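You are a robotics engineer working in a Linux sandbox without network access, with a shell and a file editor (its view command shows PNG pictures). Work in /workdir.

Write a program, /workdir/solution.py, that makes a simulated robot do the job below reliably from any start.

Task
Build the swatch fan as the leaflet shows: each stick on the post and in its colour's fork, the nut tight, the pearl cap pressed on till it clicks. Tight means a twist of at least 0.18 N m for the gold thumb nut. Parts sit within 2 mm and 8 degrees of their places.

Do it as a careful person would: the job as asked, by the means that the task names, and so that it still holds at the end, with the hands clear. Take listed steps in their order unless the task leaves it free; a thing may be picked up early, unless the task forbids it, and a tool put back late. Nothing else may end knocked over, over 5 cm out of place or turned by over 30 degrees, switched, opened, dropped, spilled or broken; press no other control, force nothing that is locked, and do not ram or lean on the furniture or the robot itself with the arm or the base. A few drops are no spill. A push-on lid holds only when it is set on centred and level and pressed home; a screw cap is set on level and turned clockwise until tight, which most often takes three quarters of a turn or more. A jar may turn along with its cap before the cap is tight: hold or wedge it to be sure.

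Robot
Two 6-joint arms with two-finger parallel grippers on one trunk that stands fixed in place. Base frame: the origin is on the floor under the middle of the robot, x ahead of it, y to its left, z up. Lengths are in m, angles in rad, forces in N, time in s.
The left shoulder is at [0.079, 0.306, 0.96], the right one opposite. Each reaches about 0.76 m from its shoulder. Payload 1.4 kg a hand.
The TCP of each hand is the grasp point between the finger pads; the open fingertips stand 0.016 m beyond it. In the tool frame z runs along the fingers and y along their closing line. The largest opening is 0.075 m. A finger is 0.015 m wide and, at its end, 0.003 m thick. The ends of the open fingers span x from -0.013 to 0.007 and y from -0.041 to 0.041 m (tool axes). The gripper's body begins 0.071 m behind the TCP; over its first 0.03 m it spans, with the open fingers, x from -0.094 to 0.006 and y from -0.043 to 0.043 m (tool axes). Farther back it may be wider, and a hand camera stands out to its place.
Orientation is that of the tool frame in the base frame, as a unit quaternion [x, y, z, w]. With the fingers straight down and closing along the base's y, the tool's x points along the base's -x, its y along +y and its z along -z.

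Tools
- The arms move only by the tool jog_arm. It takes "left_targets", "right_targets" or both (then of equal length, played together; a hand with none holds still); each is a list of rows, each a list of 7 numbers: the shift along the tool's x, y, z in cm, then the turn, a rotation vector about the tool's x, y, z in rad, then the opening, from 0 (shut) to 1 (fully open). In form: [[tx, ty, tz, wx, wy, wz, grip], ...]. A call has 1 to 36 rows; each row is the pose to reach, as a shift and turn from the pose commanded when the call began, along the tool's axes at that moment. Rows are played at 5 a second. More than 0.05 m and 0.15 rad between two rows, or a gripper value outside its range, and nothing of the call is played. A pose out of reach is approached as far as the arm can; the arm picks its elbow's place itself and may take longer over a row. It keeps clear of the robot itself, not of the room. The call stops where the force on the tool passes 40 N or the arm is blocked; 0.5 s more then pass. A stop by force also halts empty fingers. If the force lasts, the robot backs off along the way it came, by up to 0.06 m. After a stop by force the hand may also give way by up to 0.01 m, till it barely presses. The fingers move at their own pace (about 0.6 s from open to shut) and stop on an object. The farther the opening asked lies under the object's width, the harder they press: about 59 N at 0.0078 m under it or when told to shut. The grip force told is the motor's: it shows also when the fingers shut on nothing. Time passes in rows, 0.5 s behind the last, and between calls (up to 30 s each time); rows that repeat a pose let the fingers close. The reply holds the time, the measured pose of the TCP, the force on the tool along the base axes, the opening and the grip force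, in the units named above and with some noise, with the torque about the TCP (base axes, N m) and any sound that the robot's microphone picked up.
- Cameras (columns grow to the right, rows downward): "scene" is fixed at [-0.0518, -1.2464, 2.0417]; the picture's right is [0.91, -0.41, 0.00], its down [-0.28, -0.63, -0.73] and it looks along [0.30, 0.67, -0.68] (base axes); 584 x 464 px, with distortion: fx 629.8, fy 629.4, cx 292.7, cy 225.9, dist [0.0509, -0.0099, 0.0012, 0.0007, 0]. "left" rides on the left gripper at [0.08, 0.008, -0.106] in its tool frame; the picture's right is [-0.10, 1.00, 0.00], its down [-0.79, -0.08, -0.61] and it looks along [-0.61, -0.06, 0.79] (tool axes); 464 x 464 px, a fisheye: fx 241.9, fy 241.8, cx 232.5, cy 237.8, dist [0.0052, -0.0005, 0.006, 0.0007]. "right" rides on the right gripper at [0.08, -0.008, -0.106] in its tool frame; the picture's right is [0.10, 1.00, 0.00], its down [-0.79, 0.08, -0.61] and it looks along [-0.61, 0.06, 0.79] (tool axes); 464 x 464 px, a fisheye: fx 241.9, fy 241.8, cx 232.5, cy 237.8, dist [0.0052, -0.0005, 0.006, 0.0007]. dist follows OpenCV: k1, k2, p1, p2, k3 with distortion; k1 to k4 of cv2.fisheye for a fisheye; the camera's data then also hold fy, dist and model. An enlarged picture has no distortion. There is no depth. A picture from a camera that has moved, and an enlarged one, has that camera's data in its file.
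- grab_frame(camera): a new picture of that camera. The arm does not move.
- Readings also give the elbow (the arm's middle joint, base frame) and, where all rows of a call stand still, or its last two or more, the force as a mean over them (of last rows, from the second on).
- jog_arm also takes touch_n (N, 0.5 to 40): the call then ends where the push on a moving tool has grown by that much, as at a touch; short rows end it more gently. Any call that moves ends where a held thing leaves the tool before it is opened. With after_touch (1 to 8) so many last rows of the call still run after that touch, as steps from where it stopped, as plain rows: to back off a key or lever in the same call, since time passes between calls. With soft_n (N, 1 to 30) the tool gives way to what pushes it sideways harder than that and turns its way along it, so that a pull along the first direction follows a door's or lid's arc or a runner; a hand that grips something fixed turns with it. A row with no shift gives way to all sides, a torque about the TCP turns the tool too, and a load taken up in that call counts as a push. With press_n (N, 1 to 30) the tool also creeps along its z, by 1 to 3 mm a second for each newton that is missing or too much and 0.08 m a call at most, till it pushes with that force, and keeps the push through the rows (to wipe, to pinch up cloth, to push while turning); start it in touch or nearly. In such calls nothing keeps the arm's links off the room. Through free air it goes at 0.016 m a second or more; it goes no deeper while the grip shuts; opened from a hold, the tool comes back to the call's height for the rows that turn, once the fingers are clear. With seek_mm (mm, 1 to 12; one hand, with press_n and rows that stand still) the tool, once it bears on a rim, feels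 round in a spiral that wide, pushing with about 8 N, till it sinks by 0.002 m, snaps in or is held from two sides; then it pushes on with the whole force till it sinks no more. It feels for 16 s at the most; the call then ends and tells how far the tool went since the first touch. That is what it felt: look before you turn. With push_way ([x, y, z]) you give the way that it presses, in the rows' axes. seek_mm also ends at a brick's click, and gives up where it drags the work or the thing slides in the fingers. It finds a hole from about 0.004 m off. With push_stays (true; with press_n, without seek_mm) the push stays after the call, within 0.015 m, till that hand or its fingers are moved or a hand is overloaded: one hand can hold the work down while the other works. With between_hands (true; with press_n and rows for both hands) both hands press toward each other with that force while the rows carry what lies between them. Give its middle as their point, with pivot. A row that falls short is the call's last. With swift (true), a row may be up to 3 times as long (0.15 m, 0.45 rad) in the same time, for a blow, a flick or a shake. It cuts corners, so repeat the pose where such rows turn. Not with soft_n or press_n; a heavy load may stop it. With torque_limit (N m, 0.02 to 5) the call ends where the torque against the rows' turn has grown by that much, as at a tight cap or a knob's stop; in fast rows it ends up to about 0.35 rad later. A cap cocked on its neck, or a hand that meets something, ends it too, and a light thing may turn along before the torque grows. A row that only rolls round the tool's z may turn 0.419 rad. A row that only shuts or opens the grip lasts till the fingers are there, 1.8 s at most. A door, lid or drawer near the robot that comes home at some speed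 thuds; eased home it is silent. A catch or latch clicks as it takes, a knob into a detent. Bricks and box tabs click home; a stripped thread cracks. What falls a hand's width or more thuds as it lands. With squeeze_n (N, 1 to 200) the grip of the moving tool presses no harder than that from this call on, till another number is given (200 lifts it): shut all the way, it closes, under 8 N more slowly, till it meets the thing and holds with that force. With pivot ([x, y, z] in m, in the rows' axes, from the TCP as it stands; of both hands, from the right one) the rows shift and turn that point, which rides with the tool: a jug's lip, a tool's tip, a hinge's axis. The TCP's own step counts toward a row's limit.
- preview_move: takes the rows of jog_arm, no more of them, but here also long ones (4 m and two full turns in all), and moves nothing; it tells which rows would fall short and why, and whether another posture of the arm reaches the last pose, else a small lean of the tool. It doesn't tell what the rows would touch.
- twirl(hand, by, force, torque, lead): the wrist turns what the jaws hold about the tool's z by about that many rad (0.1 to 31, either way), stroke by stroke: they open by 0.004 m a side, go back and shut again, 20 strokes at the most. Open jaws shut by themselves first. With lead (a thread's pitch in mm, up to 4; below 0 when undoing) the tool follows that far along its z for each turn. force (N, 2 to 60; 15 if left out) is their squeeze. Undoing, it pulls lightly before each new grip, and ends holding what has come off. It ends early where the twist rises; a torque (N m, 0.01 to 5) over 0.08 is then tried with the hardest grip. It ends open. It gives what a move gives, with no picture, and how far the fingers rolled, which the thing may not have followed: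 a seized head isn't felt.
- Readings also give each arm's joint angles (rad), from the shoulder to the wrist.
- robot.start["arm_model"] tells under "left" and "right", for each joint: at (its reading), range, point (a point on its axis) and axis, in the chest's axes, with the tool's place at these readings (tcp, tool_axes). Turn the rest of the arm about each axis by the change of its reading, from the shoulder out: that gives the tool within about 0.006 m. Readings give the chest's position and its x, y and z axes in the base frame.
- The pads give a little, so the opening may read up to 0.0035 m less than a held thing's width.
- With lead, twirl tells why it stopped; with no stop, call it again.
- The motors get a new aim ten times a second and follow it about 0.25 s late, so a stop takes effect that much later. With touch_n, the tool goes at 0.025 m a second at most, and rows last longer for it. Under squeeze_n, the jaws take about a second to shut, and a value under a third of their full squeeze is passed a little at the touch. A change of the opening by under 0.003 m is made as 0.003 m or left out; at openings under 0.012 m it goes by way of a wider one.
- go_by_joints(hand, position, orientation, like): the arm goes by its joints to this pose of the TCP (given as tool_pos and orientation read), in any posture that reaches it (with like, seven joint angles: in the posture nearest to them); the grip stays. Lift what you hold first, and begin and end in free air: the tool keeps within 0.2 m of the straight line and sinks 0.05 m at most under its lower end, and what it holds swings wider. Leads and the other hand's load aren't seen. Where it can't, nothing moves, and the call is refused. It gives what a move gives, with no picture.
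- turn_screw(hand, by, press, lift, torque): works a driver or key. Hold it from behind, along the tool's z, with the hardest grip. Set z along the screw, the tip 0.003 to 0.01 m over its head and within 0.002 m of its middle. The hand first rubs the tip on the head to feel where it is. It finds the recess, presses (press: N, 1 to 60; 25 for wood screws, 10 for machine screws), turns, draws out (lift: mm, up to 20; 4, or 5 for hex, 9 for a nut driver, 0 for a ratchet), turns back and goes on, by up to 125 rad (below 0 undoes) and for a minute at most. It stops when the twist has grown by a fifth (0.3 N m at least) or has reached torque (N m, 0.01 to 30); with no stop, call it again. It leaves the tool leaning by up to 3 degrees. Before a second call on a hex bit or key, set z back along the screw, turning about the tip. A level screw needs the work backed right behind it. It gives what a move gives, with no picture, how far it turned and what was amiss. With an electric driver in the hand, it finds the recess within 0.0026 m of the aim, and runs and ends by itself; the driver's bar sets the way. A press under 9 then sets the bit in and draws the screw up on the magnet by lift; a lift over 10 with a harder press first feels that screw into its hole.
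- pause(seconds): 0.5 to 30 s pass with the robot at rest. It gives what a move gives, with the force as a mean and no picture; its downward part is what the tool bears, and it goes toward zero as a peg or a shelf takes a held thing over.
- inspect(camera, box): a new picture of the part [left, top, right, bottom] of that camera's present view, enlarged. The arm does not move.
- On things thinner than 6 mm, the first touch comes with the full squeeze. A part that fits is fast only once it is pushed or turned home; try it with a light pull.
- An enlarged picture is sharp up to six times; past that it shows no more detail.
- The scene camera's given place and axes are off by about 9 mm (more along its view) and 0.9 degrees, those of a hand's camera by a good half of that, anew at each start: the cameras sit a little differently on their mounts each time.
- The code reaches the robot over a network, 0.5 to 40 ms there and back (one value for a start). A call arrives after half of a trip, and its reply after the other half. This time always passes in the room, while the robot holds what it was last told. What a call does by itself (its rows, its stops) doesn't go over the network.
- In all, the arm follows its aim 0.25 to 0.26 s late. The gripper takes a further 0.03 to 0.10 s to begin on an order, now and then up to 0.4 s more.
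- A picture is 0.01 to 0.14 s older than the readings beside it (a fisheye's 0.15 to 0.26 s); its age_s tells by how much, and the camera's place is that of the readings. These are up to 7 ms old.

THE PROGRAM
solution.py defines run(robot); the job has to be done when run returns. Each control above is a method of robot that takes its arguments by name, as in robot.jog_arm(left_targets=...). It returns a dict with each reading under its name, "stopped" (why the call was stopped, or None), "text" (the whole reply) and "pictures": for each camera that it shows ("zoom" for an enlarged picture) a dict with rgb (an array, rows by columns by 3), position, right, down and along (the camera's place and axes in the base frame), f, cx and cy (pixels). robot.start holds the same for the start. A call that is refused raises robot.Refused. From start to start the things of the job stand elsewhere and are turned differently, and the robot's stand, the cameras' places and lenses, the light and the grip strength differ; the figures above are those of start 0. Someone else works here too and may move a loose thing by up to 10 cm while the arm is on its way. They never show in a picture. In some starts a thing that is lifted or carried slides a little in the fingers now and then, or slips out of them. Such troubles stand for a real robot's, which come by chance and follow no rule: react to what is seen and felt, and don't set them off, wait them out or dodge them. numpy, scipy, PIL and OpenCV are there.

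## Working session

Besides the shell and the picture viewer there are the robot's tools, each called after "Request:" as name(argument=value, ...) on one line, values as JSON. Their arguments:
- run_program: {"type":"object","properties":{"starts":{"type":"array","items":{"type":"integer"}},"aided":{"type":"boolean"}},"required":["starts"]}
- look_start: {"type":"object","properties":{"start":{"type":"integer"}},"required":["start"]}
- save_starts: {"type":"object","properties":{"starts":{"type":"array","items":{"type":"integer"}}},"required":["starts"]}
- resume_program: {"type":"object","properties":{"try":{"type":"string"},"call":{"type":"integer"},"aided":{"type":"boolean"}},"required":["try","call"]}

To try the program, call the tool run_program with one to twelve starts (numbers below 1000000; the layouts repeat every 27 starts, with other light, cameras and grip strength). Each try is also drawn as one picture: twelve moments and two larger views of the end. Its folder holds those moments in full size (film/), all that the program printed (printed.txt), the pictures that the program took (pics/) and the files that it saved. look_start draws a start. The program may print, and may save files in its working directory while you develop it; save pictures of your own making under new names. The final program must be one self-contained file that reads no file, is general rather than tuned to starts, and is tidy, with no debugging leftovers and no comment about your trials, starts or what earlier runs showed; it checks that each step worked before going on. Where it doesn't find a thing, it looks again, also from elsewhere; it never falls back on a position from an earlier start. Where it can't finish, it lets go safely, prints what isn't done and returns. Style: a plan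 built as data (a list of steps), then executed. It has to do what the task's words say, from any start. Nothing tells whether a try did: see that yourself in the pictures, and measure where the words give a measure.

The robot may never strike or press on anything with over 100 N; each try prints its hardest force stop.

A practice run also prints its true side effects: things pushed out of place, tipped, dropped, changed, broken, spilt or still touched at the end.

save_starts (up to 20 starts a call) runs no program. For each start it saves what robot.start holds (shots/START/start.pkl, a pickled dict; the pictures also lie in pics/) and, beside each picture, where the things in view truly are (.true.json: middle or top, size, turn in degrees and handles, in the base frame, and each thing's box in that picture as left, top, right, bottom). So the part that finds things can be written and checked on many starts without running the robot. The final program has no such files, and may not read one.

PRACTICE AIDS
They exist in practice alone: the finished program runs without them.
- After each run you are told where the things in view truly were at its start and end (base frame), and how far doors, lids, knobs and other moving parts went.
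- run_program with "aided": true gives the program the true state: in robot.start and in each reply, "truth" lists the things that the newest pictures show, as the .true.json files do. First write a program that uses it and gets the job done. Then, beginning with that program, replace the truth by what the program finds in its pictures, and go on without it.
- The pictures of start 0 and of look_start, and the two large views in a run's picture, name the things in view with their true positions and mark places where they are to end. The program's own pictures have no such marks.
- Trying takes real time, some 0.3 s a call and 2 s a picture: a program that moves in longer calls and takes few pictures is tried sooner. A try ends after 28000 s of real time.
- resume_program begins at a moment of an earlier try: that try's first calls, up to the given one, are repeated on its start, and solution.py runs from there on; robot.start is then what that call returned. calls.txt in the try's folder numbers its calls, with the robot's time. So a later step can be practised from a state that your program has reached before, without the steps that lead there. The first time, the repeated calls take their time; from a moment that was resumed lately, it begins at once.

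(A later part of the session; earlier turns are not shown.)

```bash
cd /workdir; cat src/30_vision.py src/40_models.py
```

```text
# ---------------------------------------------------------------- pictures

GREY = 160.0
Fit = namedtuple("Fit", "pose information support count")


def given_pose(picture):
    axes = np.array([picture["right"], picture["down"], picture["along"]]).T
    return twist(untwist(frame(axes, picture["position"])))


def sample(image, pixels):
    flat = pixels.reshape(-1, 2).astype(np.float32)
    padded = np.vstack([flat, np.zeros((1024 - len(flat) % 1024, 2), np.float32)]).reshape(-1, 1024, 2)
    values = cv2.remap(image, padded, None, cv2.INTER_LINEAR, borderMode=cv2.BORDER_REPLICATE)
    return values.reshape(-1, *image.shape[2:])[:len(flat)].reshape(pixels.shape[:-1] + image.shape[2:])


def blur(image, sigma):
    return cv2.GaussianBlur(image, (0, 0), sigma)


class Lens:
    def __init__(self, picture):
        self.focal = np.array([picture["f"], picture.get("fy", picture["f"])], float)
        self.centre = np.array([picture["cx"], picture["cy"]], float)
        self.size = np.array(picture["rgb"].shape[1::-1]) - 1.0
        self.fisheye = picture.get("model") == "fisheye"
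        self.bend = np.r_[picture["dist"][::-1], 1] if self.fisheye else None

    def project(self, points):
        """Pixels of points in the camera's frame."""
        if self.fisheye:
            radius = norm(points[..., :2]) + 1e-12
            angle = np.arctan2(radius, points[..., 2])
            scale = angle * np.polyval(self.bend, angle ** 2) / radius
        else:
            scale = 1 / np.maximum(points[..., 2], 1e-4)
        return points[..., :2] * scale[..., None] * self.focal + self.centre

    def shows(self, points):
        pixels = self.project(points)
        return ((pixels > 3) & (pixels < self.size - 3)).all(-1) & (points[..., 2] > 0.5 * norm(points))


class View:
    """A picture from a hand's camera, balanced so that the table is a plain grey."""

    def __init__(self, picture, arm):
        self.arm, self.lens, self.width = arm, Lens(picture), arm.width
        self.raw = picture["rgb"].astype(np.float32)
        plain = given_pose(picture)
        if self.lens.fisheye:
            self.joints = arm.chain.inverse(plain @ inv(arm.given_mount))[0]
            self.aside = np.eye(4)
        else:
            ahead = frame((arm.chain.forward(arm.joints)[0] @ arm.given_mount)[:3, :3], plain[:3, 3])
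            self.joints = arm.chain.inverse(ahead @ inv(arm.given_mount))[0]
            self.aside = inv(ahead) @ plain
        self.calibrated = None

    def update(self):
        if self.calibrated is not self.arm.errors:
            self.calibrated = self.arm.errors
            self.tool_pose = self.arm.tool_at(self.joints)

    @property
    def tool(self):
        self.update()
        return self.tool_pose

    @property
    def camera(self):
        return self.tool @ self.arm.camera_on_tool() @ self.aside

    @property
    def eye(self):
        return self.camera[:3, 3]

    @property
    def image(self):
        return self.raw * self.arm.gain.astype(np.float32)

    def pixels(self, points):
        return self.lens.project(carry(inv(self.camera), points))

    def sees(self, points):
        """Which points are in the picture and not behind the gripper."""
        to_tool = inv(self.tool)
        local, eye = carry(to_tool, points), carry(to_tool, self.eye)
        part = (eye[0] - 7 * MM) / np.maximum(eye[0] - local[..., 0], 1e-6)
        y, z = np.moveaxis((eye + (local - eye) * part[..., None])[..., 1:], -1, 0)
        outer = self.width / 2 + np.interp(z, np.array([-50, -12, 15]) * MM, np.array([27, 9, 4.5]) * MM)
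        hidden = (z < -58 * MM) & (np.abs(y) < outer + 10 * MM)
        for side in (-1, 1):
            inner = side * eye[1] + (self.width / 2 - side * eye[1]) * (1 - 4.7 * (TIP - z))
            inner = np.minimum(inner, self.width / 2) - 1.2 * MM
            hidden |= (z < TIP + 1.5 * MM) & (side * y > inner) & (side * y < outer)
        return self.lens.shows(carry(inv(self.camera), points)) & ~(hidden & (part < 1))

    def at_height(self, point, height):
        """The point at that height on the line of sight through the given one."""
        return point + (self.eye - point) * (height - point[2]) / (self.eye - point)[2]

    def plan_view(self, area, height):
        """The picture laid onto a level plane, and where it shows that plane."""
        points = area.points(height)
        return sample(blur(self.image, 0.5), self.pixels(points)), self.sees(points)

    def balance(self):
        """Sets this camera's gain from the bare table in the picture."""
        points = grid(np.arange(0.33, 0.6, 0.005), self.eye[1] + span(0.25, 0.005), [TABLE])
        colours = sample(blur(self.raw, 1.5), self.pixels(points[self.sees(points)])) + 1
        tint = colours / colours.mean(1, keepdims=True)
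        plain = colours[norm(tint - np.median(tint, 0)) < np.percentile(norm(tint - np.median(tint, 0)), 50)]
        bright = plain.mean(1)
        self.arm.gain = GREY / plain[(bright >= np.percentile(bright, 50)) & (bright <= np.percentile(bright, 85))].mean(0)


class Area:
    """A rectangle of the table, cut into square cells."""

    def __init__(self, xs, ys, cell):
        self.xs, self.ys, self.cell = np.arange(*xs, cell), np.arange(*ys, cell), cell

    def points(self, height):
        return grid(self.xs, self.ys, [height]).reshape(len(self.xs), len(self.ys), 3)

    def kernel_points(self, radius):
        steps = span(radius, self.cell)
        return np.meshgrid(steps, steps, indexing="ij")

    def peaks(self, score, count, apart):
        """The best places of a score map, with their cells."""
        score, found = score.copy(), []
        for _ in range(count):
            i, j = np.unravel_index(score.argmax(), score.shape)
            found.append((np.array([self.xs[i], self.ys[j]]), (i, j)))
            score[np.hypot(self.xs[:, None] - self.xs[i], self.ys - self.ys[j]) < apart] = -np.inf
        return found


def correlate(image, kernel):
    return cv2.filter2D(image.astype(np.float32), -1, kernel.astype(np.float32), borderType=cv2.BORDER_CONSTANT)


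# A model is a function of the eye's place in the thing's own frame.  It gives
# the edges to be seen from there, a row for each sample: its point, the way out
# of the thing, the way along the edge, the colour inside less the colour outside
# (zero: unknown), and a weight.

def edges(points, outward, along, contrast, weight=1.0):
    points = np.asarray(points, float)
    parts = [np.broadcast_to(np.asarray(part, float), points.shape) for part in (outward, along, contrast)]
    return np.hstack([points, *parts, np.broadcast_to(np.reshape(weight, (-1, 1)), (len(points), 1))])


def circle(middle, radius, count, contrast, weight=1.0):
    angles = (np.arange(count) + 0.5) * 2 * np.pi / count
    return edges(middle + radius * heading(angles), heading(angles), heading(angles + np.pi / 2), contrast, weight)


def straight(start, end, count, outward, contrast, weight=1.0):
    """A straight edge; its ends are given in mm."""
    points = np.linspace(start, end, count) * MM
    return edges(points, outward, unit(np.subtract(end, start)), contrast, weight)


def placed(pose, model_edges):
    moved = model_edges.copy()
    moved[:, :3] = carry(pose, model_edges[:, :3])
    moved[:, 3:9] = (model_edges[:, 3:9].reshape(-1, 3) @ pose[:3, :3].T).reshape(-1, 6)
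    return moved


def behind(points, eye, pose, xs, half_width):
    """Which points a flat rectangle, lying in the pose's xy plane, hides from the eye."""
    local, eye = carry(inv(pose), points), carry(inv(pose), eye)
    under = local[:, 2] * np.sign(eye[2]) < -0.6 * MM
    hit = eye + (local - eye) * (eye[2] / np.where(under, eye[2] - local[:, 2], 1))[:, None]
    return under & (hit[:, 0] > xs[0]) & (hit[:, 0] < xs[1]) & (np.abs(hit[:, 1]) < half_width)


def visible_edges(view, model, pose, masked=True):
    found = model(carry(inv(pose), view.eye))
    return found[view.sees(carry(pose, found[:, :3]))] if masked else found


def search(view, model, pose, offsets, depth, masked=True, most=90):
    """The pose, of those offset from the given one, whose edges have most of their contrast, and that share."""
    found = visible_edges(view, model, pose, masked)
    if len(found) < 8:
        return pose, 0.0
    found = found[np.linspace(0, len(found) - 1, min(most, len(found))).astype(int)]
    size = depth * view.lens.focal[0] / norm(view.eye - pose[:3, 3])
    image = blur(view.image, max(0.4 * size, 0.5))
    poses = pose @ twist(offsets)
    seen = inv(view.camera) @ poses
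    inside, outside = (sample(image, view.lens.project(carry(seen, found[:, :3] + side * depth * found[:, 3:6])))
                       for side in (-1, 1))
    contrast, step = found[:, 9:12], inside - outside
    along = (step * unit(contrast)).sum(-1)
    stray = norm(step - along[..., None] * unit(contrast))
    share = np.clip((along - 0.5 * stray) / (0.5 * norm(contrast) + 1e-6), -0.3, 1)
    share = np.where(norm(contrast) > 0, share, np.minimum(norm(step) / 30, 1))
    scores = share @ found[:, 12] / found[:, 12].sum()
    return poses[scores.argmax()], scores.max()


def trace(image, lens, seen, found, reach):
    """For each edge sample: the edge's pixel in the picture, its normal, and how clear it is."""
    points = carry(seen, found[:, :3])
    pixels = lens.project(points)
    outward, along = (lens.project(points + 1e-4 * found[:, i:i + 3] @ seen[:3, :3].T) - pixels for i in (3, 6))
    along = unit(along)
    normal = along[:, ::-1] * [1, -1]
    normal *= np.where((normal * outward).sum(1) < 0, -1, 1)[:, None]
    steps = span(reach + 2, 0.5)
    lines = pixels[:, None] + steps[:, None] * normal[:, None]
    profile = sum(sample(image, lines + side * along[:, None]) for side in (-0.8, 0, 0.8)) / 3
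    slope = -2 * ndimage.gaussian_filter1d(profile, 1.2, axis=1, order=1, mode="nearest")
    contrast = found[:, 9:12]
    slope = np.where(norm(contrast)[:, None] > 0, (slope * unit(contrast)[:, None]).sum(-1), norm(slope))
    peak = (slope[:, 1:-1] >= slope[:, :-2]) & (slope[:, 1:-1] > slope[:, 2:])
    merit = np.where(peak, np.minimum(slope[:, 1:-1], 40), 0) * np.exp(-(steps[1:-1] / reach) ** 2 / 2)
    rows, best = np.arange(len(found)), merit.argmax(1) + 1
    before, top, after = (slope[rows, best + i] for i in (-1, 0, 1))
    distance = steps[best] + np.clip(0.25 * (before - after) / np.minimum(before - 2 * top + after, -1e-6), -0.5, 0.5)
    clear = np.clip((top - 2.5) / 12, 0, 1) * (merit.max(1) > 0)
    return pixels + distance[:, None] * normal, normal, clear


def refine(views, model, pose, spread, reach=3 * MM, expected=None, masked=True):
    """Fits a model to the edges in the views.  spread tells how far it may be from the expected pose."""
    expected = pose if expected is None else expected
    prior = np.diag(1 / np.asarray(spread) ** 2)
    images, cameras = [view.image for view in views], [inv(view.camera) for view in views]
    information, support, count = np.zeros((6, 6)), 0.0, 0
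    for shrink in (1.0, 0.7, 0.45, 0.3, 0.2, 0.2):
        traces = []
        for view, image, to_camera in zip(views, images, cameras):
            found = visible_edges(view, model, pose, masked)
            scale = view.lens.focal[0] / norm(view.eye - pose[:3, 3])
            pixels = max(shrink * reach * scale, 1.3, 0.4 * MM * scale)
            if len(found) > 3:
                traces.append((view.lens, to_camera, found, pixels, max(0.35, 0.15 * MM * scale),
                               *trace(image, view.lens, to_camera @ pose, found, pixels)))
        if not traces:
            return Fit(pose, np.zeros((6, 6)), 0.0, 0)
        for _ in range(3):
            information, slope, good, total, count = np.zeros((6, 6)), np.zeros(6), 0.0, 0.0, 0
            nudged = pose @ twist(np.vstack([np.zeros(6), 1e-6 * np.eye(6)]))
            for lens, to_camera, found, pixels, noise, target, normal, clear in traces:
                off = ((lens.project(carry(to_camera @ nudged, found[:, :3])) - target) * normal).sum(-1)
                rate, off = (off[1:] - off[0]).T * 1e6, off[0]
                weight = clear * found[:, 12] / (1 + (off / (0.45 * pixels)) ** 2) ** 2 / (2 * noise) ** 2
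                information += rate.T @ (rate * weight[:, None])
                slope += rate.T @ (weight * off)
                near = (clear > 0.1) & (np.abs(off) < 2.2 * noise)
                good, total, count = good + found[near, 12].sum(), total + found[:, 12].sum(), count + near.sum()
            step = np.linalg.solve(information + prior, slope + prior @ untwist(inv(expected) @ pose))
            pose, support = pose @ twist(-step), good / total
    return Fit(pose, information, support, count)


def agreement(view, model, pose):
    """The share of a model's edges that the picture shows just where they should be."""
    found = visible_edges(view, model, pose)
    if len(found) < 8:
        return 0.0
    target, normal, clear = trace(view.image, view.lens, inv(view.camera) @ pose, found, 1.5)
    off = ((view.pixels(carry(pose, found[:, :3])) - target) * normal).sum(1)
    return np.average(clear * np.exp(-(off / 0.6) ** 2), weights=found[:, 12])


def spread(xy, z, tilt, yaw):
    """Allowed errors of a pose, from mm and degrees."""
    return np.r_[np.array([xy, xy, z]) * MM, np.array([tilt, tilt, yaw]) * DEG]


def nudges(xy, z=(0,), yaw=(0,)):
    """Offsets for a search, from mm and degrees."""
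    return grid(xy, xy, z, [0], [0], yaw) * np.repeat([MM, DEG], 3)


# ---------------------------------------------------------------- the kit

NAMES = ["red", "orange", "yellow", "green", "teal", "blue", "purple", "pink", "white", "black"]
COLOURS = np.array([[175, 30, 45], [222, 108, 40], [212, 182, 35], [55, 147, 65], [40, 142, 135],
                    [45, 82, 175], [105, 46, 150], [213, 112, 153], [212, 212, 212], [30, 30, 33]], float)
WHITE = np.full(3, 205.0)
PLATE = np.array([92.0, 92.0, 102.0])
BRIGHTER = np.array([50.0, 55.0, 65.0])

STAND_RADIUS = 102 * MM
PLATE_TOP = 10 * MM
COLLAR_TOP = 22 * MM
SLEEVE_TOP, SLEEVE_RADIUS = 44 * MM, 5.4 * MM
PIN_TOP, PIN_RADIUS = 76 * MM, 2.5 * MM
THREAD_TOP = 57 * MM
PRONG = 5 * MM
FORKS = (189 - 22 * np.arange(10)) * DEG
STICK_THICK = 2 * MM
STICK_WIDE = 11 * MM
STICK_ENDS = (-10 * MM, 124 * MM)
STICK_MIDDLE = np.array([57, 0, 0]) * MM
STICK_HELD = np.array([61, 0, 0]) * MM
STICK_BEARS = np.array([(0, 0, 0), (91, 0, 0)]) * MM
ON_RAILS = TABLE + 22 * MM
BOARD_TOP = TABLE + 8 * MM


def seat(number):
    """A stick's place on the stand.  Its frame is on its top, amid the ring, with x toward the nail."""
    return turn("z", FORKS[number], (0, 0, COLLAR_TOP + STICK_THICK * (number + 1)))


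def finger_model(width):
    """The outline of both fingers' ends, in the tool's frame."""
    dark, pad, parts = np.full(3, -70.0), width / 2 / MM, []
    for side in (-1, 1):
        parts.append(straight((7, side * (pad + 3.1), 14), (7, side * (pad + 6.2), -6), 14, (0, side, 0), dark))
< truncated lines 325-331 >
... = circle((0, 0, 0), 10 * MM, 32, contrast), circle((0, 0, 0), 6 * MM, 20, contrast)
    hole[:, 3:6] *= -1
    parts = [ring[ring[:, 3] < 0.7], hole]
    plain = NAMES[number] == "white"
    for side in (-1, 1):
        end = 92 if plain else 27
        parts.append(straight((12, side * 5.5, 0), (end, side * 5.5, 0), (end - 7) // 3, (0, side, 0), contrast))
    outline = np.vstack(parts)
    sight = unit(eye - outline[:, :3])
    wall = (sight * outline[:, 3:6]).sum(1)
    outline[wall > 0, 2] -= STICK_THICK * 0.6
    outline[:, 12] *= np.where(wall > 0.25, 0.3, 1)
    parts = [outline]
    if not plain:
        paint = COLOURS[number] - WHITE
        parts += [straight((33, side * 4.5, 0), (91, side * 4.5, 0), 16, (0, side, 0), paint, 0.6) for side in (-1, 1)]
        parts += [straight((x, -2.5, 0), (x, 2.5, 0), 5, (way, 0, 0), paint) for x, way in ((29.8, -1), (93, 1))]
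    found = np.vstack(parts)
    found[:, :2] *= 0.985
    return found


def behind_stick(points, eye, pose):
    return behind(points, eye, pose, STICK_ENDS, 7.5 * MM) | behind(points, eye, pose, (-11 * MM, 11 * MM), 11 * MM)


def behind_post(points, eye):
    """Which points, given on the stand, its post hides from the eye."""
    way = eye - points
    nearest = -(points * way)[:, :2].sum(1) / (way[:, :2] ** 2).sum(1)
    hidden = np.zeros(len(points), bool)
    for radius, top in ((SLEEVE_RADIUS, SLEEVE_TOP), (PIN_RADIUS, PIN_TOP)):
        part = np.clip(nearest, 0, np.maximum((top - points[:, 2]) / way[:, 2], 0))
        hidden |= (points[:, 2] < top) & (norm((points + part[:, None] * way)[:, :2]) < radius + 0.5 * MM)
    return hidden


def stick_over_stand(number, on_stand):
    """A stick with this pose on the stand, where it may show against anything, less what the post hides."""
    def model(eye):
        found = stick_edges(number, eye, 0)
        return found[~behind_post(carry(on_stand, found[:, :3]), carry(on_stand, eye))]

    return model


def stick_blobs(number):
    """A stick as a coarse search sees it: a bar with a ring."""
    ring = circle((0, 0, 0), 10.5 * MM, 16, BRIGHTER)
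    parts = [ring[ring[:, 3] < 0.7], circle((0, 0, 0), 5.5 * MM, 8, -BRIGHTER)]
    paint = BRIGHTER if NAMES[number] == "white" else COLOURS[number] - 0.7 * GREY
    for side in (-1, 1):
        parts.append(straight((13, side * 5.5, 0), (26, side * 5.5, 0), 3, (0, side, 0), BRIGHTER))
        parts.append(straight((36, side * 5, 0), (88, side * 5, 0), 8, (0, side, 0), paint))
    if NAMES[number] != "white":
        parts.append(straight((30, -2, 0), (30, 2, 0), 4, (-1, 0, 0), COLOURS[number] - WHITE))
    return lambda eye: np.vstack(parts)


def plate_edges():
    """The dots and the lettering."""
    top, ink = PLATE_TOP / MM, WHITE - PLATE
    parts = [circle(72 * MM * heading(angle) + (0, 0, PLATE_TOP), 5 * MM, 14, colour - PLATE)
             for angle, colour in zip(FORKS, COLOURS)]
    for x, way in ((-38.8, -1), (-36.9, 1), (-32.2, -1), (-27.2, 1), (-23.7, -1), (17.6, 1), (21.5, -1)):
        parts.append(straight((x, -61, top), (x, -63, top), 3, (way, 0, 0), ink))
    for x in (-34.5, -6, 19, 28, 35.5):
        for y, way in ((-57.7, 1), (-66.3, -1)):
            parts.append(straight((x - 1, y, top), (x + 1, y, top), 2, (0, way, 0), ink))
    return np.vstack(parts)


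def stand_model(laid, held=None, coarse=False):
    """The stand with so many sticks on it; held is the pose, on the stand, of a stick that hides some of it."""
    rim = circle((0, 0, PLATE_TOP - 1.5 * MM), STAND_RADIUS + 0.2 * MM, 100, PLATE - GREY, 0.6)
    bare = np.vstack([plate_edges()[:140] if coarse else plate_edges(), rim])
    covers = [seat(number) for number in range(laid)] + ([] if held is None else [held])

    def model(eye):
        parts = [bare]
        for number in range(laid):
            part = placed(seat(number), stick_blobs(number)(eye) if coarse
                          else stick_edges(number, carry(inv(seat(number)), eye)))
            part[:, 12] *= 0.5 if coarse else 0.05
            parts.append(part[norm(part[:, :2]) > 28 * MM])
        found = np.vstack(parts)
        hidden = ((eye - found[:, :3])[:, :2] * found[:, 3:5]).sum(1) > 20 * MM
        hidden &= norm(found[:, :2]) > STAND_RADIUS - MM
        hidden |= behind_post(found[:, :3], eye)
        for pose in covers:
            hidden |= behind_stick(found[:, :3], eye, pose)
        for number in range(10):
            for drop in (-2 * MM, 5 * MM, 11 * MM):
                hidden |= (found[:, 2] < COLLAR_TOP) & behind(
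                    found[:, :3], eye, raised(seat(number), -drop), (85 * MM, 98 * MM), 11 * MM)
        return found[~hidden]

    return model


def likeness(image, colour):
    """How much each pixel has this colour, whatever the shade that it lies in."""
    seen, wanted = np.log(image + 12), np.log(np.asarray(colour) + 12)
    tint, wanted_tint = seen - seen.mean(-1, keepdims=True), wanted - wanted.mean()
    light = seen.mean(-1) - wanted.mean()
    strength = norm(wanted_tint)
    if strength < 0.15:
        lit = (light + 0.9) / 0.2 if wanted.mean() > 5 else (0.65 - light) / 0.3
        return np.clip(lit, 0, 1) * np.exp(-(norm(tint) / 0.25) ** 2)
    along = tint @ wanted_tint / strength ** 2
    across = norm(tint - along[..., None] * wanted_tint)
    return np.clip((along - 0.45) / 0.25, 0, 1) * np.exp(-(across / (0.08 + 0.17 * strength)) ** 2 - light ** 2)


def pale_lines(image, cells):
    """How much each pixel belongs to something white that is narrower than so many cells."""
    light = np.log(image.min(-1) + 12).astype(np.float32)
    proud = cv2.morphologyEx(light, cv2.MORPH_TOPHAT, cv2.getStructuringElement(cv2.MORPH_ELLIPSE, (cells, cells)))
    return np.clip((proud - 0.05) / 0.15, 0, 1) * likeness(image, WHITE)


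WORK_X, WORK_Y = (0.26, 0.76), (-0.62, 0.62)


def stand_guesses(view):
    """Places in the picture that hold a grey disc of the stand's size, darker and bluer than what is around it."""
    area = Area(WORK_X, WORK_Y, 5 * MM)
    image, shown = view.plan_view(area, TABLE + PLATE_TOP)
    light = blur(np.log(image + 12), 0.8)
    pale = np.where(shown, 2 * light[..., 0] - light[..., 2], np.nan)
    ways = heading(np.arange(0, 360, 15) * DEG)[:, :2] / area.cell
    inside, outside = (np.array([ndimage.shift(pale, -radius * way, order=0, cval=np.nan) for way in ways])
                       for radius in (STAND_RADIUS - 10 * MM, STAND_RADIUS + 11 * MM))
    steps = np.clip((outside - inside) / 0.3, -0.5, 1)
    rim = np.nansum(steps, 0) / np.maximum(np.isfinite(steps).sum(0), 14)
    grey = np.exp(-((light.mean(-1) - np.log(PLATE[0] + 12)) / 0.4) ** 2 - (light.std(-1) / 0.14) ** 2)
    disc = np.hypot(*area.kernel_points(0.095)) < 0.095
    score = rim * (1 + correlate(grey * shown, disc) / np.maximum(correlate(shown, disc), 0.6 * disc.sum())) / 2
    return [place for place, cell in area.peaks(score, 3, 0.05) if score[cell] > 0.25]


def stick_guesses(view, number, count=5):
    """Poses in the picture that look like this stick, best first, with their scores."""
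    area = Area(WORK_X, (max(view.eye[1] - 0.33, WORK_Y[0]), min(view.eye[1] + 0.33, WORK_Y[1])), 2.5 * MM)
    image, shown = view.plan_view(area, ON_RAILS - 5 * MM)
    white = pale_lines(image, 9) * shown
    paint = white if NAMES[number] == "white" else likeness(image, COLOURS[number]) * shown
    xs, ys = area.kernel_points(0.075)
    angles, scores = np.arange(0, 360, 6) * DEG, []
    for angle in angles:
        along = xs * np.cos(angle) + ys * np.sin(angle) + STICK_MIDDLE[0]
        across = np.abs(ys * np.cos(angle) - xs * np.sin(angle))
        ring = np.hypot(along, across)
        stripe, flank = ((along > 0.033) & (along < 0.12) & (across >= a) & (across < b)
                         for a, b in ((0, 0.004), (0.01, 0.016)))
        neck = ((ring > 0.0065) & (ring < 0.0095)) | ((along > 0.007) & (along < 0.027) & (across < 0.004))
        beside = (ring < 0.004) | ((along > -0.016) & (along < 0.027) & (ring > 0.013) & (across < 0.016)
                                   & ((across > 0.009) | (along < 0)))
        painted = correlate(paint, stripe / stripe.sum() - flank / flank.sum())
        ringed = correlate(white, neck / neck.sum() - beside / beside.sum())
        scores.append(np.maximum(painted, 0) * (0.25 + np.clip(ringed, -0.2, 0.75)))
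    scores = np.array(scores)
    return [(turn("z", angles[scores[:, i, j].argmax()], (*place, ON_RAILS - 5 * MM)) @ shift(*-STICK_MIDDLE),
             scores[:, i, j].max()) for place, (i, j) in area.peaks(scores.max(0), count, 0.025)]


def fit_stand(view, pose, laid, reach, held=None, slack=(1.5, 0.3)):
    """The stand, sought up to so many mm from a pose; slack is the doubt in height (mm) and level (degrees)."""
    def model(coarse):
        return stand_model(laid, None if held is None else inv(pose) @ held, coarse)

    pose = levelled(pose, TABLE)
    if reach > 3:
        heights = span(2 * slack[0], 6) if slack[0] > 3 else [0]
        for offsets, depth in ((nudges(span(reach, max(2, reach / 6)), heights, span(0.7 * reach, 2)), 3 * MM),
                               (nudges(span(3, 1), span(3, 3), span(2, 1)), 2 * MM),
                               (nudges(span(1, 1), [0], np.add.outer(span(44, 22), span(1, 1)).ravel()), 2 * MM)):
            pose = search(view, model(True), pose, offsets, depth, most=200)[0]
    return refine([view], model(False), pose, spread(10, *slack, 6), 2.5 * MM, levelled(pose, TABLE))


def find_stand(view, laid, slack, near=(), held=None):
    """The stand anywhere in the picture, or None; near holds likely places."""
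    for place in [*near, *stand_guesses(view)]:
        offsets = nudges(span(20, 4), span(slack[0], 12), np.arange(0, 360, 4))
        pose = search(view, stand_model(laid, coarse=True), shift(*place, TABLE), offsets, 3 * MM)[0]
        fit = fit_stand(view, pose, laid, 10, held, slack)
        if is_stand(fit, laid):
            return fit
    return None


def is_stand(fit, laid):
    return fit.support > 0.68 - 0.016 * laid and fit.count > 55


def fit_stick(view, number, pose, reach, slack=(2, 1), stand=None):
    """A stick, sought up to so many mm from a pose; slack is the doubt in height (mm) and level (degrees)."""
    expected = pose
    if reach > 2:
        heights = span(1.5 * slack[0], 5)
        middle = shift(*STICK_MIDDLE)
        for offsets, depth in ((nudges(span(reach, 2), heights, span(min(reach, 12), 2)), 2.2 * MM),
                               (nudges(span(2, 1), span(slack[0] / 2, 2.5), span(2, 1)), 1.5 * MM)):
            pose = search(view, stick_blobs(number), pose, untwist(middle @ twist(offsets) @ inv(middle)), depth)[0]
        expected = raised(pose, expected[2, 3] - pose[2, 3])
    model = partial(stick_edges, number) if stand is None else stick_over_stand(number, inv(stand) @ pose)
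    return refine([view], model, pose, spread(10, *slack, 8), 1.8 * MM, expected)


def follow_stick(view, number, pose, stand):
    """A held stick: about where it is thought to be, unless it clearly has swung or slid in the fingers."""
    model = stick_over_stand(number, inv(stand) @ pose)
    fit = refine([view], model, pose, spread(2, 0.5, 0.3, 2), 1.8 * MM)
    swings = turn("y", np.array([-7, -3.5, 3.5, 7]) * DEG, STICK_HELD) @ shift(*-STICK_HELD)
    others = [refine([view], model, pose @ swing, spread(2, 1.2, 1.2, 2), 1.8 * MM) for swing in swings]
    if fit.support < 0.72:
        others += [fit_stick(view, number, pose, 4, (2, 4), stand), fit_stick(view, number, pose, 16, (6, 8), stand)]
    return max([fit] + [other for other in others if is_stick(other, 20)],
               key=lambda one: agreement(view, model, one.pose) + 0.12 * (one is fit))


def hue(colour, white):
    """A colour as it compares with a white in the same light."""
    light = np.log(colour + 12) - np.log(white + 12)
    mean = light.mean(-1, keepdims=True)
    return np.concatenate([(light - mean) / np.hypot(norm(light - mean), 0.25)[..., None], 0.7 * mean], -1)


def has_colour(view, number, pose):
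    """Whether a stick's stripe is more like this stick's than like any other's."""
    colours = []
    for xs in (np.arange(34, 70, 2), np.arange(13, 27, 2)):
        points = carry(pose, grid(xs, [-1, 0, 1], [0]) * MM)
        points = points[view.sees(points)]
        if len(points) < 6:
            return False
        colours.append(np.median(sample(view.image, view.pixels(points)), 0))
    return norm(hue(COLOURS, WHITE) - hue(*colours)).argmin() == number


def is_stick(fit, least=40):
    return fit.support > 0.66 and fit.count > least


def find_stick(views, number):
    """This stick anywhere in the pictures: the view and the fit, or None."""
    guesses = [(score, view, pose) for view in views for pose, score in stick_guesses(view, number) if score > 0.1]
    found = []
    for score, view, pose in sorted(guesses, key=lambda guess: -guess[0]):
        fit = fit_stick(view, number, pose, 10, (12, 3))
        if is_stick(fit) and has_colour(view, number, fit.pose) and (NAMES[number] != "white" or fit.support > 0.84):
            found.append((view, fit))
            if fit.support > 0.84 and fit.count > 70:
                return view, fit
    return max(found, key=lambda pair: pair[1].support * pair[1].count ** 0.3, default=None)


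def table_front(views):
    """The x of the table's front edge."""
    area = Area((0.15, 0.42), (-0.2, 0.2), 3 * MM)
    steps, seen = 0, 0
    for view in views:
        image, shown = view.plan_view(area, TABLE)
        shown = ndimage.binary_erosion(shown, iterations=3, border_value=1)
        steps = steps + shown * ndimage.gaussian_filter1d(np.log(image[..., 0] + 12), 2, axis=0, order=1)
        seen = seen + shown
    return area.xs[np.median(steps / np.maximum(seen, 1), axis=1).argmax()]


def clutter(views, stand, front, laid):
    """The points of the table, but for the stand, on which something lies."""
    area = Area((front + 0.02, 0.8), (-0.45, 0.45), 3 * MM)
    points = area.points(TABLE + 4 * MM)
    seen, bare = np.zeros(points.shape[:2]), np.zeros(points.shape[:2])
    for view in views:
        image, shown = view.plan_view(area, TABLE + 4 * MM)
        wide = 0.13 if laid else 0.112
        for height, radius in ((0, 0.116), (0.025, wide), (0.047, wide), (0.065, 0.015), (0.08, 0.015)):
            crossing = points + (view.eye - points) * height / (view.eye[2] - TABLE)
            shown &= norm(crossing[..., :2] - stand[:2, 3]) > radius
        light = blur(np.log(image + 12), 0.8)
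        tinted = norm(light - light.mean(-1, keepdims=True)) > 0.13
        rough = np.abs(light.mean(-1) - blur(light.mean(-1), 3)) > 0.085
        shown = ndimage.binary_erosion(shown, iterations=2)
        seen += shown
        bare += shown & ~ndimage.binary_dilation(tinted | rough)
    covered = ndimage.binary_opening(bare < 0.25 * seen, np.ones((4, 4)))
    return points[ndimage.binary_erosion(covered)][:, :2]
```

```bash
cd /workdir; sed -n 36,50p src/40_models.py; cat src/60_job.py
```

```text
    """The outline of both fingers' ends, in the tool's frame."""
    dark, pad, parts = np.full(3, -70.0), width / 2 / MM, []
    for side in (-1, 1):
        parts.append(straight((7, side * (pad + 3.1), 14), (7, side * (pad + 6.2), -6), 14, (0, side, 0), dark))
        parts.append(straight((7, side * (pad + 1.3), 15.9), (7, side * (pad + 2.2), 15.9), 4, (0, 0, 1), dark, 2))
    return lambda eye: np.vstack(parts)


def stick_edges(number, eye, contrast=BRIGHTER):
    """A stick's outline and stripe.  They show a little smaller than they are."""
    ring, hole = circle((0, 0, 0), 10 * MM, 32, contrast), circle((0, 0, 0), 6 * MM, 20, contrast)
    hole[:, 3:6] *= -1
    parts = [ring[ring[:, 3] < 0.7], hole]
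    plain = NAMES[number] == "white"
    for side in (-1, 1):


# ---------------------------------------------------------------- the job

PITCHES = np.arange(12, 37, 4) * DEG
TILTS = np.arange(-30, 46, 5) * DEG
UPRIGHT = 7 * DEG
TIGHT = 0.24
Load = namedtuple("Load", "arm place opening")


def stick_grip(pitch):
    """The tool's pose on a stick, in the stick's frame."""
    height = TIP * np.cos(pitch) + 7 * MM * np.sin(pitch) - 5.2 * MM
    return downward(np.stack([61 * MM - height * np.tan(pitch), 0 * height, height], -1), 0 * pitch, pitch)


def part_grip(part, pose, yaw, pitch):
    """The tool's pose on a turned part, the fingertips just clear of what it lies on."""
    grips = downward((0, 0, 0), yaw, pitch)
    aside = np.where(np.abs(pitch) > DEG, 2 * MM, 0)
    clear = pose[2, 3] - carry(pose, part.hull)[:, 2].min() - 1.5 * MM
    bite = np.minimum(part.bite, (clear - 5 * MM * np.abs(np.sin(pitch))) / np.cos(pitch))
    middle = np.stack([aside, 0 * aside, TIP - bite], -1)
    grips[..., :3, 3] = pose[:3, 3] - np.einsum("...ij,...j->...i", grips[..., :3, :3], middle)
    return grips


def viewpoints(arm, target, yaws, pitches, distances, room=0.05):
    """The tool poses within reach from which the camera has the target in clear view, and their settings."""
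    settings = grid(yaws, np.multiply(pitches, DEG), distances)
    sight = arm.mount[:3, 3] + np.outer(settings[:, 2], [-0.2, 0, 0.98])
    poses = downward(target, settings[:, 0], settings[:, 1]) @ frame(np.eye(3), -sight)
    fine = (arm.room(poses) > room) & (poses[:, 2, 3] > TRAVEL)
    return poses[fine], settings[fine]


def nearest_first(arm, poses):
    return poses[np.argsort(gap(arm.pose, poses) ** 2 @ [30, 30, 100, 1, 1, 1])] if len(poses) else poses


def gripped(pose):
    """A stick's pose in the hand after the fingers have closed and lined it up."""
    along = unit(pose[:3, 0] * [1, 0, 1])
    axes = np.array([along, [0, 1, 0], np.cross(along, [0, 1, 0])]).T
    return frame(axes, carry(pose, STICK_HELD) * [1, 0, 1]) @ shift(*-STICK_HELD)


def resting(view, fit):
    """A stick's pose from afar.  Depth is uncertain there, so a level one is taken to lie on its rails."""
    middle = carry(fit.pose, STICK_MIDDLE)
    if abs(middle[2] - ON_RAILS + 4 * MM) > 10 * MM or tilt_of(fit.pose) > 5 * DEG:
        return fit.pose
    return turn("z", yaw_of(fit.pose), view.at_height(middle, ON_RAILS)) @ shift(*-STICK_MIDDLE)


class Job:
    def __init__(self, robot):
        self.robot = robot
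        self.arms = [Arm(robot, "left"), Arm(robot, "right")]
        self.calibration = Calibration(self.arms)
        self.stand = None
        self.stand_key = 0
        self.laid = 0
        self.sticks = {}
        self.parts = {}
        self.surveys = []
        self.front = None
        self.obstacles = None
        self.load = None
        self.again = False

    def use(self, arm):
        """Gets the other arm out of this one's way."""
        for other in self.arms:
            if other is not arm:
                other.park()
        return arm

    # ------------------------------------------------------------ looking

    def survey(self, arm, number=0):
        """A picture from high over the table; each number looks from elsewhere."""
        x, y, yaw, pitch = ((0.42, 0.24, -8, 20), (0.42, 0.1, -30, 20), (0.36, 0.36, 10, 12),
                            (0.47, 0.25, 0, 32), (0.33, 0.12, -20, 5))[number]
        if abs(y) < 0.2:
            self.use(arm)
        arm.travel(downward((x, y * arm.sign, TABLE + 0.205), yaw * DEG * arm.sign, pitch * DEG),
                   FULL_OPENING if arm.opening else None)
        return arm.look()

    def learn_hands(self):
        """Finds out where each camera sits on its hand, from the fingertips."""
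        for arm in self.arms:
            best = None
            for yaw, pitch in ((20, 0), (-25, -5), (50, 5), (0, 15)):
                arm.travel(downward((0.3, 0.38 * arm.sign, TABLE + 0.19), yaw * DEG * arm.sign, pitch * DEG),
                           FULL_OPENING)
                view = arm.look(carry(arm.pose, (7 * MM, 0, 6 * MM)), 0.125)
                model = finger_model(view.width)
                pose = search(view, model, view.tool, nudges(span(14, 1.4), span(14, 1.4)), 1.2 * MM, False)[0]
                fit = refine([view], model, pose, spread(5, 5, 0.5, 0.5), 2 * MM, view.tool, False)
                note('fingers', arm.side, fit.support, untwist(inv(view.tool) @ fit.pose) * [1e3, 1e3, 1e3, 57, 57, 57])
                if best is None or fit.support > best[1].support:
                    best = view, fit
                if fit.support > 0.93:
                    break
            view, fit = best
            if fit.support < 0.7:
                raise Trouble(f"the {arm.side} camera does not show the fingertips")
            arm.mount = inv(fit.pose) @ view.camera @ inv(view.aside)
            doubt = inv(fit.information + np.diag(spread(5, 5, 0.5, 0.5) ** -2)) + np.diag(spread(0.3, 0.3, 0, 0) ** 2)
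            arm.mount_weight = np.linalg.cholesky(inv(doubt)).T
            self.surveys.append(self.survey(arm))
            self.surveys[-1].balance()

    def seek_stand(self, slack, views=()):
        """Looks for the stand all over the table."""
        def pictures():
            yield from views
            for number in (1, 0, 3, 4, 2):
                for arm in self.arms:
                    yield self.survey(arm, number)

        for view in pictures():
            fit = find_stand(view, self.laid, slack, [] if self.stand is None else [self.stand[:2, 3]])
            if fit:
                self.saw_stand(view, fit)
                return
        raise Trouble("the stand is nowhere to be seen")

    def saw_stand(self, view, fit, steady=False):
        """Takes in a sighting of the stand; unless it is known to be steady, it may have moved."""
        key = ("stand", self.stand_key)
        if not steady:
            self.stand_key += 1
            key = ("stand", self.stand_key)
        self.calibration.add(view, fit, key, TABLE)
        self.stand = fit.pose

    def look_at_stand(self, arm):
        """Finds the stand afresh."""
        middle = self.stand[:3, 3]
        yaws = arm.chain.bearing(middle) + span(60, 20) * DEG
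        for pose in nearest_first(arm, viewpoints(arm, middle, yaws, range(0, 41, 10), [0.23, 0.27, 0.31])[0])[:1]:
            self.use(arm).travel(pose)
        self.seek_stand((4, 1), [arm.look()])

    def calibrate(self):
        """Shows each arm the stand from several postures."""
        self.seek_stand((15, 3), self.surveys)
        for arm in self.arms:
            self.use(arm)
            middle = np.r_[self.stand[:2, 3], TABLE]
            yaws = arm.chain.bearing(middle) + span(100, 20) * DEG
            poses = viewpoints(arm, middle, yaws, range(-10, 41, 10), [0.24, 0.28, 0.33], 0.15)[0]
            backs = carry(poses, [(-0.1, 0, -0.08)])[:, 0]
            poses = poses[(poses[:, 2, 3] > TRAVEL + 25 * MM) & (backs[:, 0] < middle[0] + 0.07)]
            if not len(poses):
                raise Trouble(f"the {arm.side} arm cannot get a view of the stand")
            joints = arm.solve(poses)[0]
            chosen = [norm(joints - arm.joints).argmin()]
            while len(chosen) < 7:
                chosen.append(norm((joints[:, None] - joints[chosen]) * [2, 2, 2, 2, 2, 1]).min(1).argmax())
            done = 0
            for index in chosen[:1] + sorted(chosen[1:]):
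                arm.travel(poses[index])
                view = arm.look()
                self.surveys.append(view)
                expected = self.calibration.places[("stand", self.stand_key)]
                fit = fit_stand(view, expected, 0, 12, slack=(8, 2)) if done > 1 else None
                if not fit or not is_stand(fit, 0):
                    fit = find_stand(view, 0, (15, 3), [expected[:2, 3]])
                if fit:
                    off = untwist(inv(expected) @ fit.pose)
                    note('cal', arm.side, round(fit.support, 2), fit.count, off * [1e3, 1e3, 1e3, 57, 57, 57])
                    self.saw_stand(view, fit, norm(off[:2]) < (12 if done > 1 else 45) * MM and abs(off[5]) < 9 * DEG)
                    self.calibration.solve()
                    done += 1
            if done < 3:
                raise Trouble(f"the {arm.side} camera does not show the stand")
        self.stand = self.calibration.places[("stand", self.stand_key)]
        note('errors', [np.degrees(a.errors[:6]).round(1) for a in self.arms], [a.errors[6:10] for a in self.arms], self.stand[:3, 3])

    def find_sticks(self):
        """Notes where the sticks lie, and what else is in the stand's way."""
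        for number in range(10):
            found = find_stick(self.surveys[:2], number)
            if found:
                self.sticks[number] = resting(*found)
        self.front = table_front(self.surveys)
        self.obstacles = clutter(self.surveys, self.stand, self.front, 0)
        note('front', self.front)
        note('sticks', {k: (carry(p, [.057, 0, 0]).round(4).tolist(), round(yaw_of(p) / DEG)) for k, p in self.sticks.items()})

    def seek_stick(self, number, views=()):
        """Looks for a stick all over the table."""
        def pictures():
            yield from views
            last = self.sticks.get(number)
            for survey in range(5):
                for arm in self.arms if last is None or last[1, 3] > 0 else self.arms[::-1]:
                    yield self.survey(self.use(arm), survey)

        for view in pictures():
            found = find_stick([view], number)
            if found:
                self.sticks[number] = resting(*found)
                return
        raise Trouble(f"the {NAMES[number]} stick is nowhere to be seen")

    # ------------------------------------------------------------ the stand

    def free_place(self, arms):
        """The place, near to these arms, to which the stand can slide without touching anything."""
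        now = self.stand[:2, 3]
        places = grid(np.arange(max(self.front + STAND_RADIUS + 5 * MM, 0.385), 0.6, 0.006), span(0.18, 0.006))
        things = np.vstack([self.obstacles, [[9, 9]]])
        clear = cKDTree(things).query(now + np.linspace(0.2, 1, 9)[:, None, None] * (places - now))[0]
        cost = np.max([norm(places - arm.chain.points[0, :2]) for arm in arms], 0) + 0.1 * norm(places - now)
        cost += 3 * np.maximum(STAND_RADIUS + 28 * MM - clear[-1], 0)
        cost += 10 * np.maximum(STAND_RADIUS + 12 * MM - clear.min(0), 0)
        return places[cost.argmin()]

    def stick_options(self, number):
        """The arms and pitches with which this stick can be picked up, and the room that they leave."""
        options = []
        for arm in self.arms:
            grips = self.sticks[number] @ stick_grip(PITCHES)
            room = np.minimum(arm.room(grips), arm.room(raised(grips, 55 * MM)) + 0.03)
            options += [(arm, pitch, left) for pitch, left in zip(PITCHES, room) if left > 0.04]
        return options

    @staticmethod
    def laying_room(arm, number, grip, stands):
        grips = stands @ seat(number) @ grip
        return np.minimum(arm.room(grips), arm.room(raised(grips, (68 - 2 * number) * MM)) + 0.03)

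    def best_option(self, number, stands):
        """For each pose of the stand: the merit of the best way to lay this stick, and that way."""
        options = self.stick_options(number)
        if not options:
            raise Trouble(f"the {NAMES[number]} stick is out of reach")
        merits = np.array([np.minimum(self.laying_room(arm, number, stick_grip(pitch), stands), 0.3)
                           + min(room, 0.15) - 0.15 - 0.15 * (pitch - PITCHES[0]) for arm, pitch, room in options])
        return merits.max(0), [options[i][:2] for i in merits.argmax(0)]

    def face_stand(self, numbers):
        """Slides and turns the stand so that the arms reach the forks of these sticks."""
        numbers = [number for number in numbers if number >= self.laid]
        for number in numbers:
            if number not in self.sticks:
                self.seek_stick(number)
        place = self.free_place(self.arms)
        if norm(place - self.stand[:2, 3]) < 20 * MM:
            place = self.stand[:2, 3]
        turns = span(175, 7) * DEG
        stands = turn("z", yaw_of(self.stand) + turns, (*place, TABLE))
        merits = np.minimum.accumulate([self.best_option(number, stands)[0] for number in numbers])
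        merit = next((row for row in merits[::-1] if row.max() > 0.03), merits[0])
        merit = ndimage.minimum_filter1d(merit, 3, mode="wrap") + merit - 0.02 * np.abs(turns)
        note('face', place, round(yaw_of(stands[merit.argmax()]) / DEG), merits[:, merit.argmax()])
        self.move_stand(stands[merit.argmax()])

    def move_stand(self, goal):
        """Takes the stand by its post and slides it to the goal."""
        for _ in range(7):
            way = gap(self.stand, goal)
            note('stand off', way[:2] * 1e3, round(way[5] / DEG))
            if norm(way[:2]) < 12 * MM and abs(way[5]) < 6 * DEG:
                return
            height = TABLE + COLLAR_TOP + STICK_THICK * self.laid + 5 * MM
            tries = grid(span(110, 10) * DEG, np.arange(0, 36, 7) * DEG, np.linspace(0, 1, 7))
            best = None
            for arm in self.arms:
                yaw, pitch, part = arm.chain.bearing(self.stand[:3, 3]) + tries[:, 0], tries[:, 1], tries[:, 2]
                lift = np.outer(TIP * np.cos(pitch) + 7 * MM * np.sin(pitch), [0, 0, 1])
                ends = [downward(np.r_[self.stand[:2, 3] + t * way[:2], height] + lift, yaw + t * part * way[5], pitch)
                        for t in (0, 0.5, 1)]
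                room = np.min([arm.room(pose) for pose in ends + [raised(ends[i], 65 * MM) for i in (0, 2)]], 0)
                roll = arm.solve(ends[2])[0][:, 5] - arm.solve(ends[0])[0][:, 5]
                merit = part * abs(way[5]) + np.minimum(room, 0.2) - 0.3 * pitch
                merit[(room < 0.04) | (np.abs(roll) > part * abs(way[5]) + 1)] = -np.inf
                if best is None or merit.max() > best[0]:
                    best = merit.max(), arm, ends[0][merit.argmax()], ends[2][merit.argmax()], part[merit.argmax()]
            merit, arm, start, end, part = best
            if not np.isfinite(merit):
                raise Trouble("the stand is out of reach")
            self.use(arm).travel(raised(start, 65 * MM), 50 * MM)
            view = arm.look()
            fit = fit_stand(view, self.stand, self.laid, 12)
            if not is_stand(fit, self.laid) or norm(gap(self.stand, fit.pose)[:2]) > 12 * MM:
                self.look_at_stand(arm)
                continue
            start[:3, 3] += gap(self.stand, fit.pose)[:3]
            self.saw_stand(view, fit)
            arm.settle(start)
            arm.grip(0)
            if arm.width > 2 * MM:
                self.carry_stand(arm, end[:3, 3] - start[:3, 3], part * way[5])
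            arm.grip(45 * MM)
            self.look_at_stand(arm)
        raise Trouble("the stand does not go where it should")

    def carry_stand(self, arm, way, angle):
        """Lifts the stand just clear of the table, shifts and turns it, and sets it down."""
        start, unloaded = arm.pose, arm.aimed
        way = np.r_[way[:2], 0]
        try:
            arm.insist(start[:3, 3] + (0, 0, 7 * MM))
            note('lift', gap(start, arm.aimed)[:3] * 1e3, gap(start, arm.pose)[:3] * 1e3)
            count = int(max(norm(way) / 0.012, abs(angle) / 0.1)) + 1
            parts = np.arange(1, count + 1) / count
            path = arm.follow(turn("z", parts * angle, arm.aimed[:3, 3] + np.outer(parts, way)) @ frame(unloaded[:3, :3]))
            arm.go(path + path[-1:])
            arm.insist(start[:3, 3] + way + (0, 0, 6 * MM))
        finally:
            moved = gap(start, arm.pose)
            self.stand = turn("z", yaw_of(self.stand) + moved[5], self.stand[:3, 3] + (*moved[:2], 0))
            arm.move(frame(arm.aimed[:3, :3], unloaded[:3, 3] + (*moved[:2], 0)), step=4 * MM)

    # ------------------------------------------------------------ the sticks

    def pick_stick(self, number):
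        """Picks the stick up; returns the arm that holds it and its pose in the hand."""
        if number not in self.sticks:
            self.seek_stick(number)
        for _ in range(5):
            merit, option = self.best_option(number, self.stand[None])
            if merit[0] < 0:
                self.face_stand(range(number, 5 if number < 5 else 10))
                continue
            (arm, pitch), known = option[0], self.sticks[number]
            under = self.stand if norm(gap(self.stand, known)[:2]) < 15 * MM else None
            opening = 32 * MM if under is None else 20 * MM
            self.use(arm).travel(raised(known @ stick_grip(pitch), 45 * MM), opening)
            view = arm.look()
            fit = fit_stick(view, number, known, 8, (3, 1), under)
            note('hover', number, arm.side, round(pitch / DEG), round(fit.support, 2), untwist(inv(known) @ fit.pose) * [1e3, 1e3, 1e3, 57, 57, 57], 'z', fit.pose[2, 3])
            if not (is_stick(fit) and has_colour(view, number, fit.pose)):
                self.seek_stick(number, [view])
                continue
            self.sticks[number] = fit.pose
            if under is None and abs(fit.pose[2, 3] - ON_RAILS) < 7 * MM and tilt_of(fit.pose) < 2.5 * DEG:
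                self.calibration.add(view, fit, len(self.calibration.sightings), ON_RAILS)
            for _ in range(3):
                arm.settle(fit.pose @ stick_grip(pitch))
                view = arm.look()
                fit = fit_stick(view, number, fit.pose, 3, (1, 0.5), under)
                off = carry(inv(fit.pose), view.tool[:3, 3]) - stick_grip(pitch)[:3, 3]
                note('  at grip', round(fit.support, 2), off * 1e3, 'z', fit.pose[2, 3])
                if not is_stick(fit) or (np.abs(off) < np.array([2.5, 2, 1.5]) * MM).all():
                    break
            if not is_stick(fit):
                arm.rise()
                continue
            arm.grip(0)
            if abs(arm.width - STICK_WIDE + MM) < 3 * MM:
                self.load = Load(arm, arm.aimed, opening)
                del self.sticks[number]
                arm.move(raised(arm.aimed, 15 * MM), step=6 * MM)
                return arm, gripped(inv(view.tool) @ fit.pose)
            note('  width', arm.width)
            arm.grip(opening)
            arm.rise()
        raise Trouble(f"the {NAMES[number]} stick could not be picked up")

    def see_both(self, arm, number, held, reach):
        """One picture of the held stick and the stand.  Returns the stick's pose in the hand and from its seat."""
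        if arm.width < 6 * MM:
            raise Trouble(f"the {NAMES[number]} stick slipped out of the fingers")
        view = arm.look()
        stick = follow_stick(view, number, view.tool @ held, self.stand)
        stand = fit_stand(view, self.stand, self.laid, reach, stick.pose)
        if not is_stand(stand, self.laid):
            stand = find_stand(view, self.laid, (1.5, 0.3), [self.stand[:2, 3]], stick.pose)
        note('    see', round(stick.support, 2), stick.count, stand and round(stand.support, 2), stand and stand.count, 'hand', untwist(inv(view.tool @ held) @ stick.pose) * [1e3, 1e3, 1e3, 57, 57, 57], 'stand', stand and untwist(inv(self.stand) @ stand.pose) * [1e3, 1e3, 1e3, 57, 57, 57])
        if stick.support < 0.35:
            raise Trouble(f"the {NAMES[number]} stick is not seen in the hand")
        if not stand or (not reach and norm(gap(self.stand, stand.pose)[:3]) > 8 * MM):
            raise Trouble("the stand is not where it was")
        self.stand = stand.pose
        if stick.support > 0.6:
            held = held @ twist(untwist(inv(view.tool @ held) @ stick.pose) * [1, 1, 1, 0, 1, 1])
        return held, inv(stand.pose @ seat(number)) @ view.tool @ held

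    def lay_stick(self, number):
        """Threads the stick on the post and lowers it into its fork, looking before each narrow place."""
        arm, held = self.pick_stick(number)
        pin, sleeve = np.array([PIN_TOP, SLEEVE_TOP]) - COLLAR_TOP - STICK_THICK * number

        def tool(height):
            return self.stand @ raised(seat(number), height) @ inv(held)

        for _ in range(3):
            arm.travel(tool(pin + 14 * MM))
            held, lying = self.see_both(arm, number, held, 8)
            if norm(lying[:2, 3]) < 15 * MM:
                break
        stages = [(pin + 4 * MM, 1.8 * MM), (max(sleeve, PRONG) + 3 * MM, 0.8 * MM)]
        stages += [(sleeve - 6 * MM, 3 * MM)] * int(sleeve > PRONG + 12 * MM)
        stages += [(PRONG + 2.5 * MM, 1.0 * MM)] * int(sleeve > PRONG + 4 * MM)
        stages += [(-1.5 * MM, 2 * MM)]
        stage = tries = 0
        for _ in range(24):
            height, tolerance = stages[stage]
            if stage == 2 and not tries:
                arm.rub(tool(sleeve - 2.5 * MM), (4 if self.again else 2.5) * MM * (self.stand @ seat(number))[:3, 0])
            (arm.settle if height > 0 else arm.ease)(tool(height), step=6 * MM)
            held, lying = self.see_both(arm, number, held, 0)
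            ring, fork = carry(lying, STICK_BEARS) - STICK_BEARS - (0, 0, max(height, 0))
            note('  stage', round(height * 1e3, 1), 'ring', ring * 1e3, 'fork', fork * 1e3, 'F', arm.reply[arm.side + '_ft_force'])
            tries += 1
            if stage > 1 and max(ring[2], fork[2]) > 3.8 * MM:
                stage, tries = stage - 1, 0
            elif tries > 2 or max(norm(ring[:2]), abs(fork[1])) < tolerance:
                stage, tries = stage + 1, 0
                if stage == len(stages):
                    break
        else:
            raise Trouble(f"the {NAMES[number]} stick does not go down into its fork")
        arm.move(tool(0.5 * MM), 17 * MM)
        self.load = None
        arm.move(raised(arm.aimed, 20 * MM), step=8 * MM)
        self.check_stick(arm, number)

    def check_stick(self, arm, number):
        """Looks at the laid stick from aside, whence a ring that has caught on the sleeve shows."""
        place, views = self.stand @ seat(number), []
        for side in (55, -55, 80, -80, 40, -40, 0):
            poses = viewpoints(arm, place[:3, 3], [yaw_of(place) + side * DEG], [10, 20, 30, 40], [0.18, 0.2, 0.23])[0]
            views += list(nearest_first(arm, poses)[:1])
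        for pose in (views + [arm.aimed])[:3]:
            arm.travel(pose)
            view = arm.look()
            stand = fit_stand(view, self.stand, self.laid, 8, place)
            stick = follow_stick(view, number, stand.pose @ seat(number), stand.pose)
            ring, fork = carry(inv(stand.pose @ seat(number)) @ stick.pose, STICK_BEARS) - STICK_BEARS
            note('laid', number, round(stick.support, 2), stick.count, round(stand.support, 2), has_colour(view, number, stick.pose), ring * 1e3, fork * 1e3, 'az', round(wrap(yaw_of(pose) + np.pi - yaw_of(place)) / DEG), 't', arm.reply['time'])
            if is_stand(stand, self.laid) and stick.support > 0.55 and has_colour(view, number, stick.pose):
                self.sticks[number] = stick.pose
                if norm(ring) < 2.2 * MM and norm(fork) < 3.2 * MM:
                    self.saw_stand(view, stand)
                    self.calibration.solve(2)
                    self.laid += 1
                    return
        self.sticks.setdefault(number, place)
        raise Trouble(f"the {NAMES[number]} stick is not seen to lie in its fork")
```

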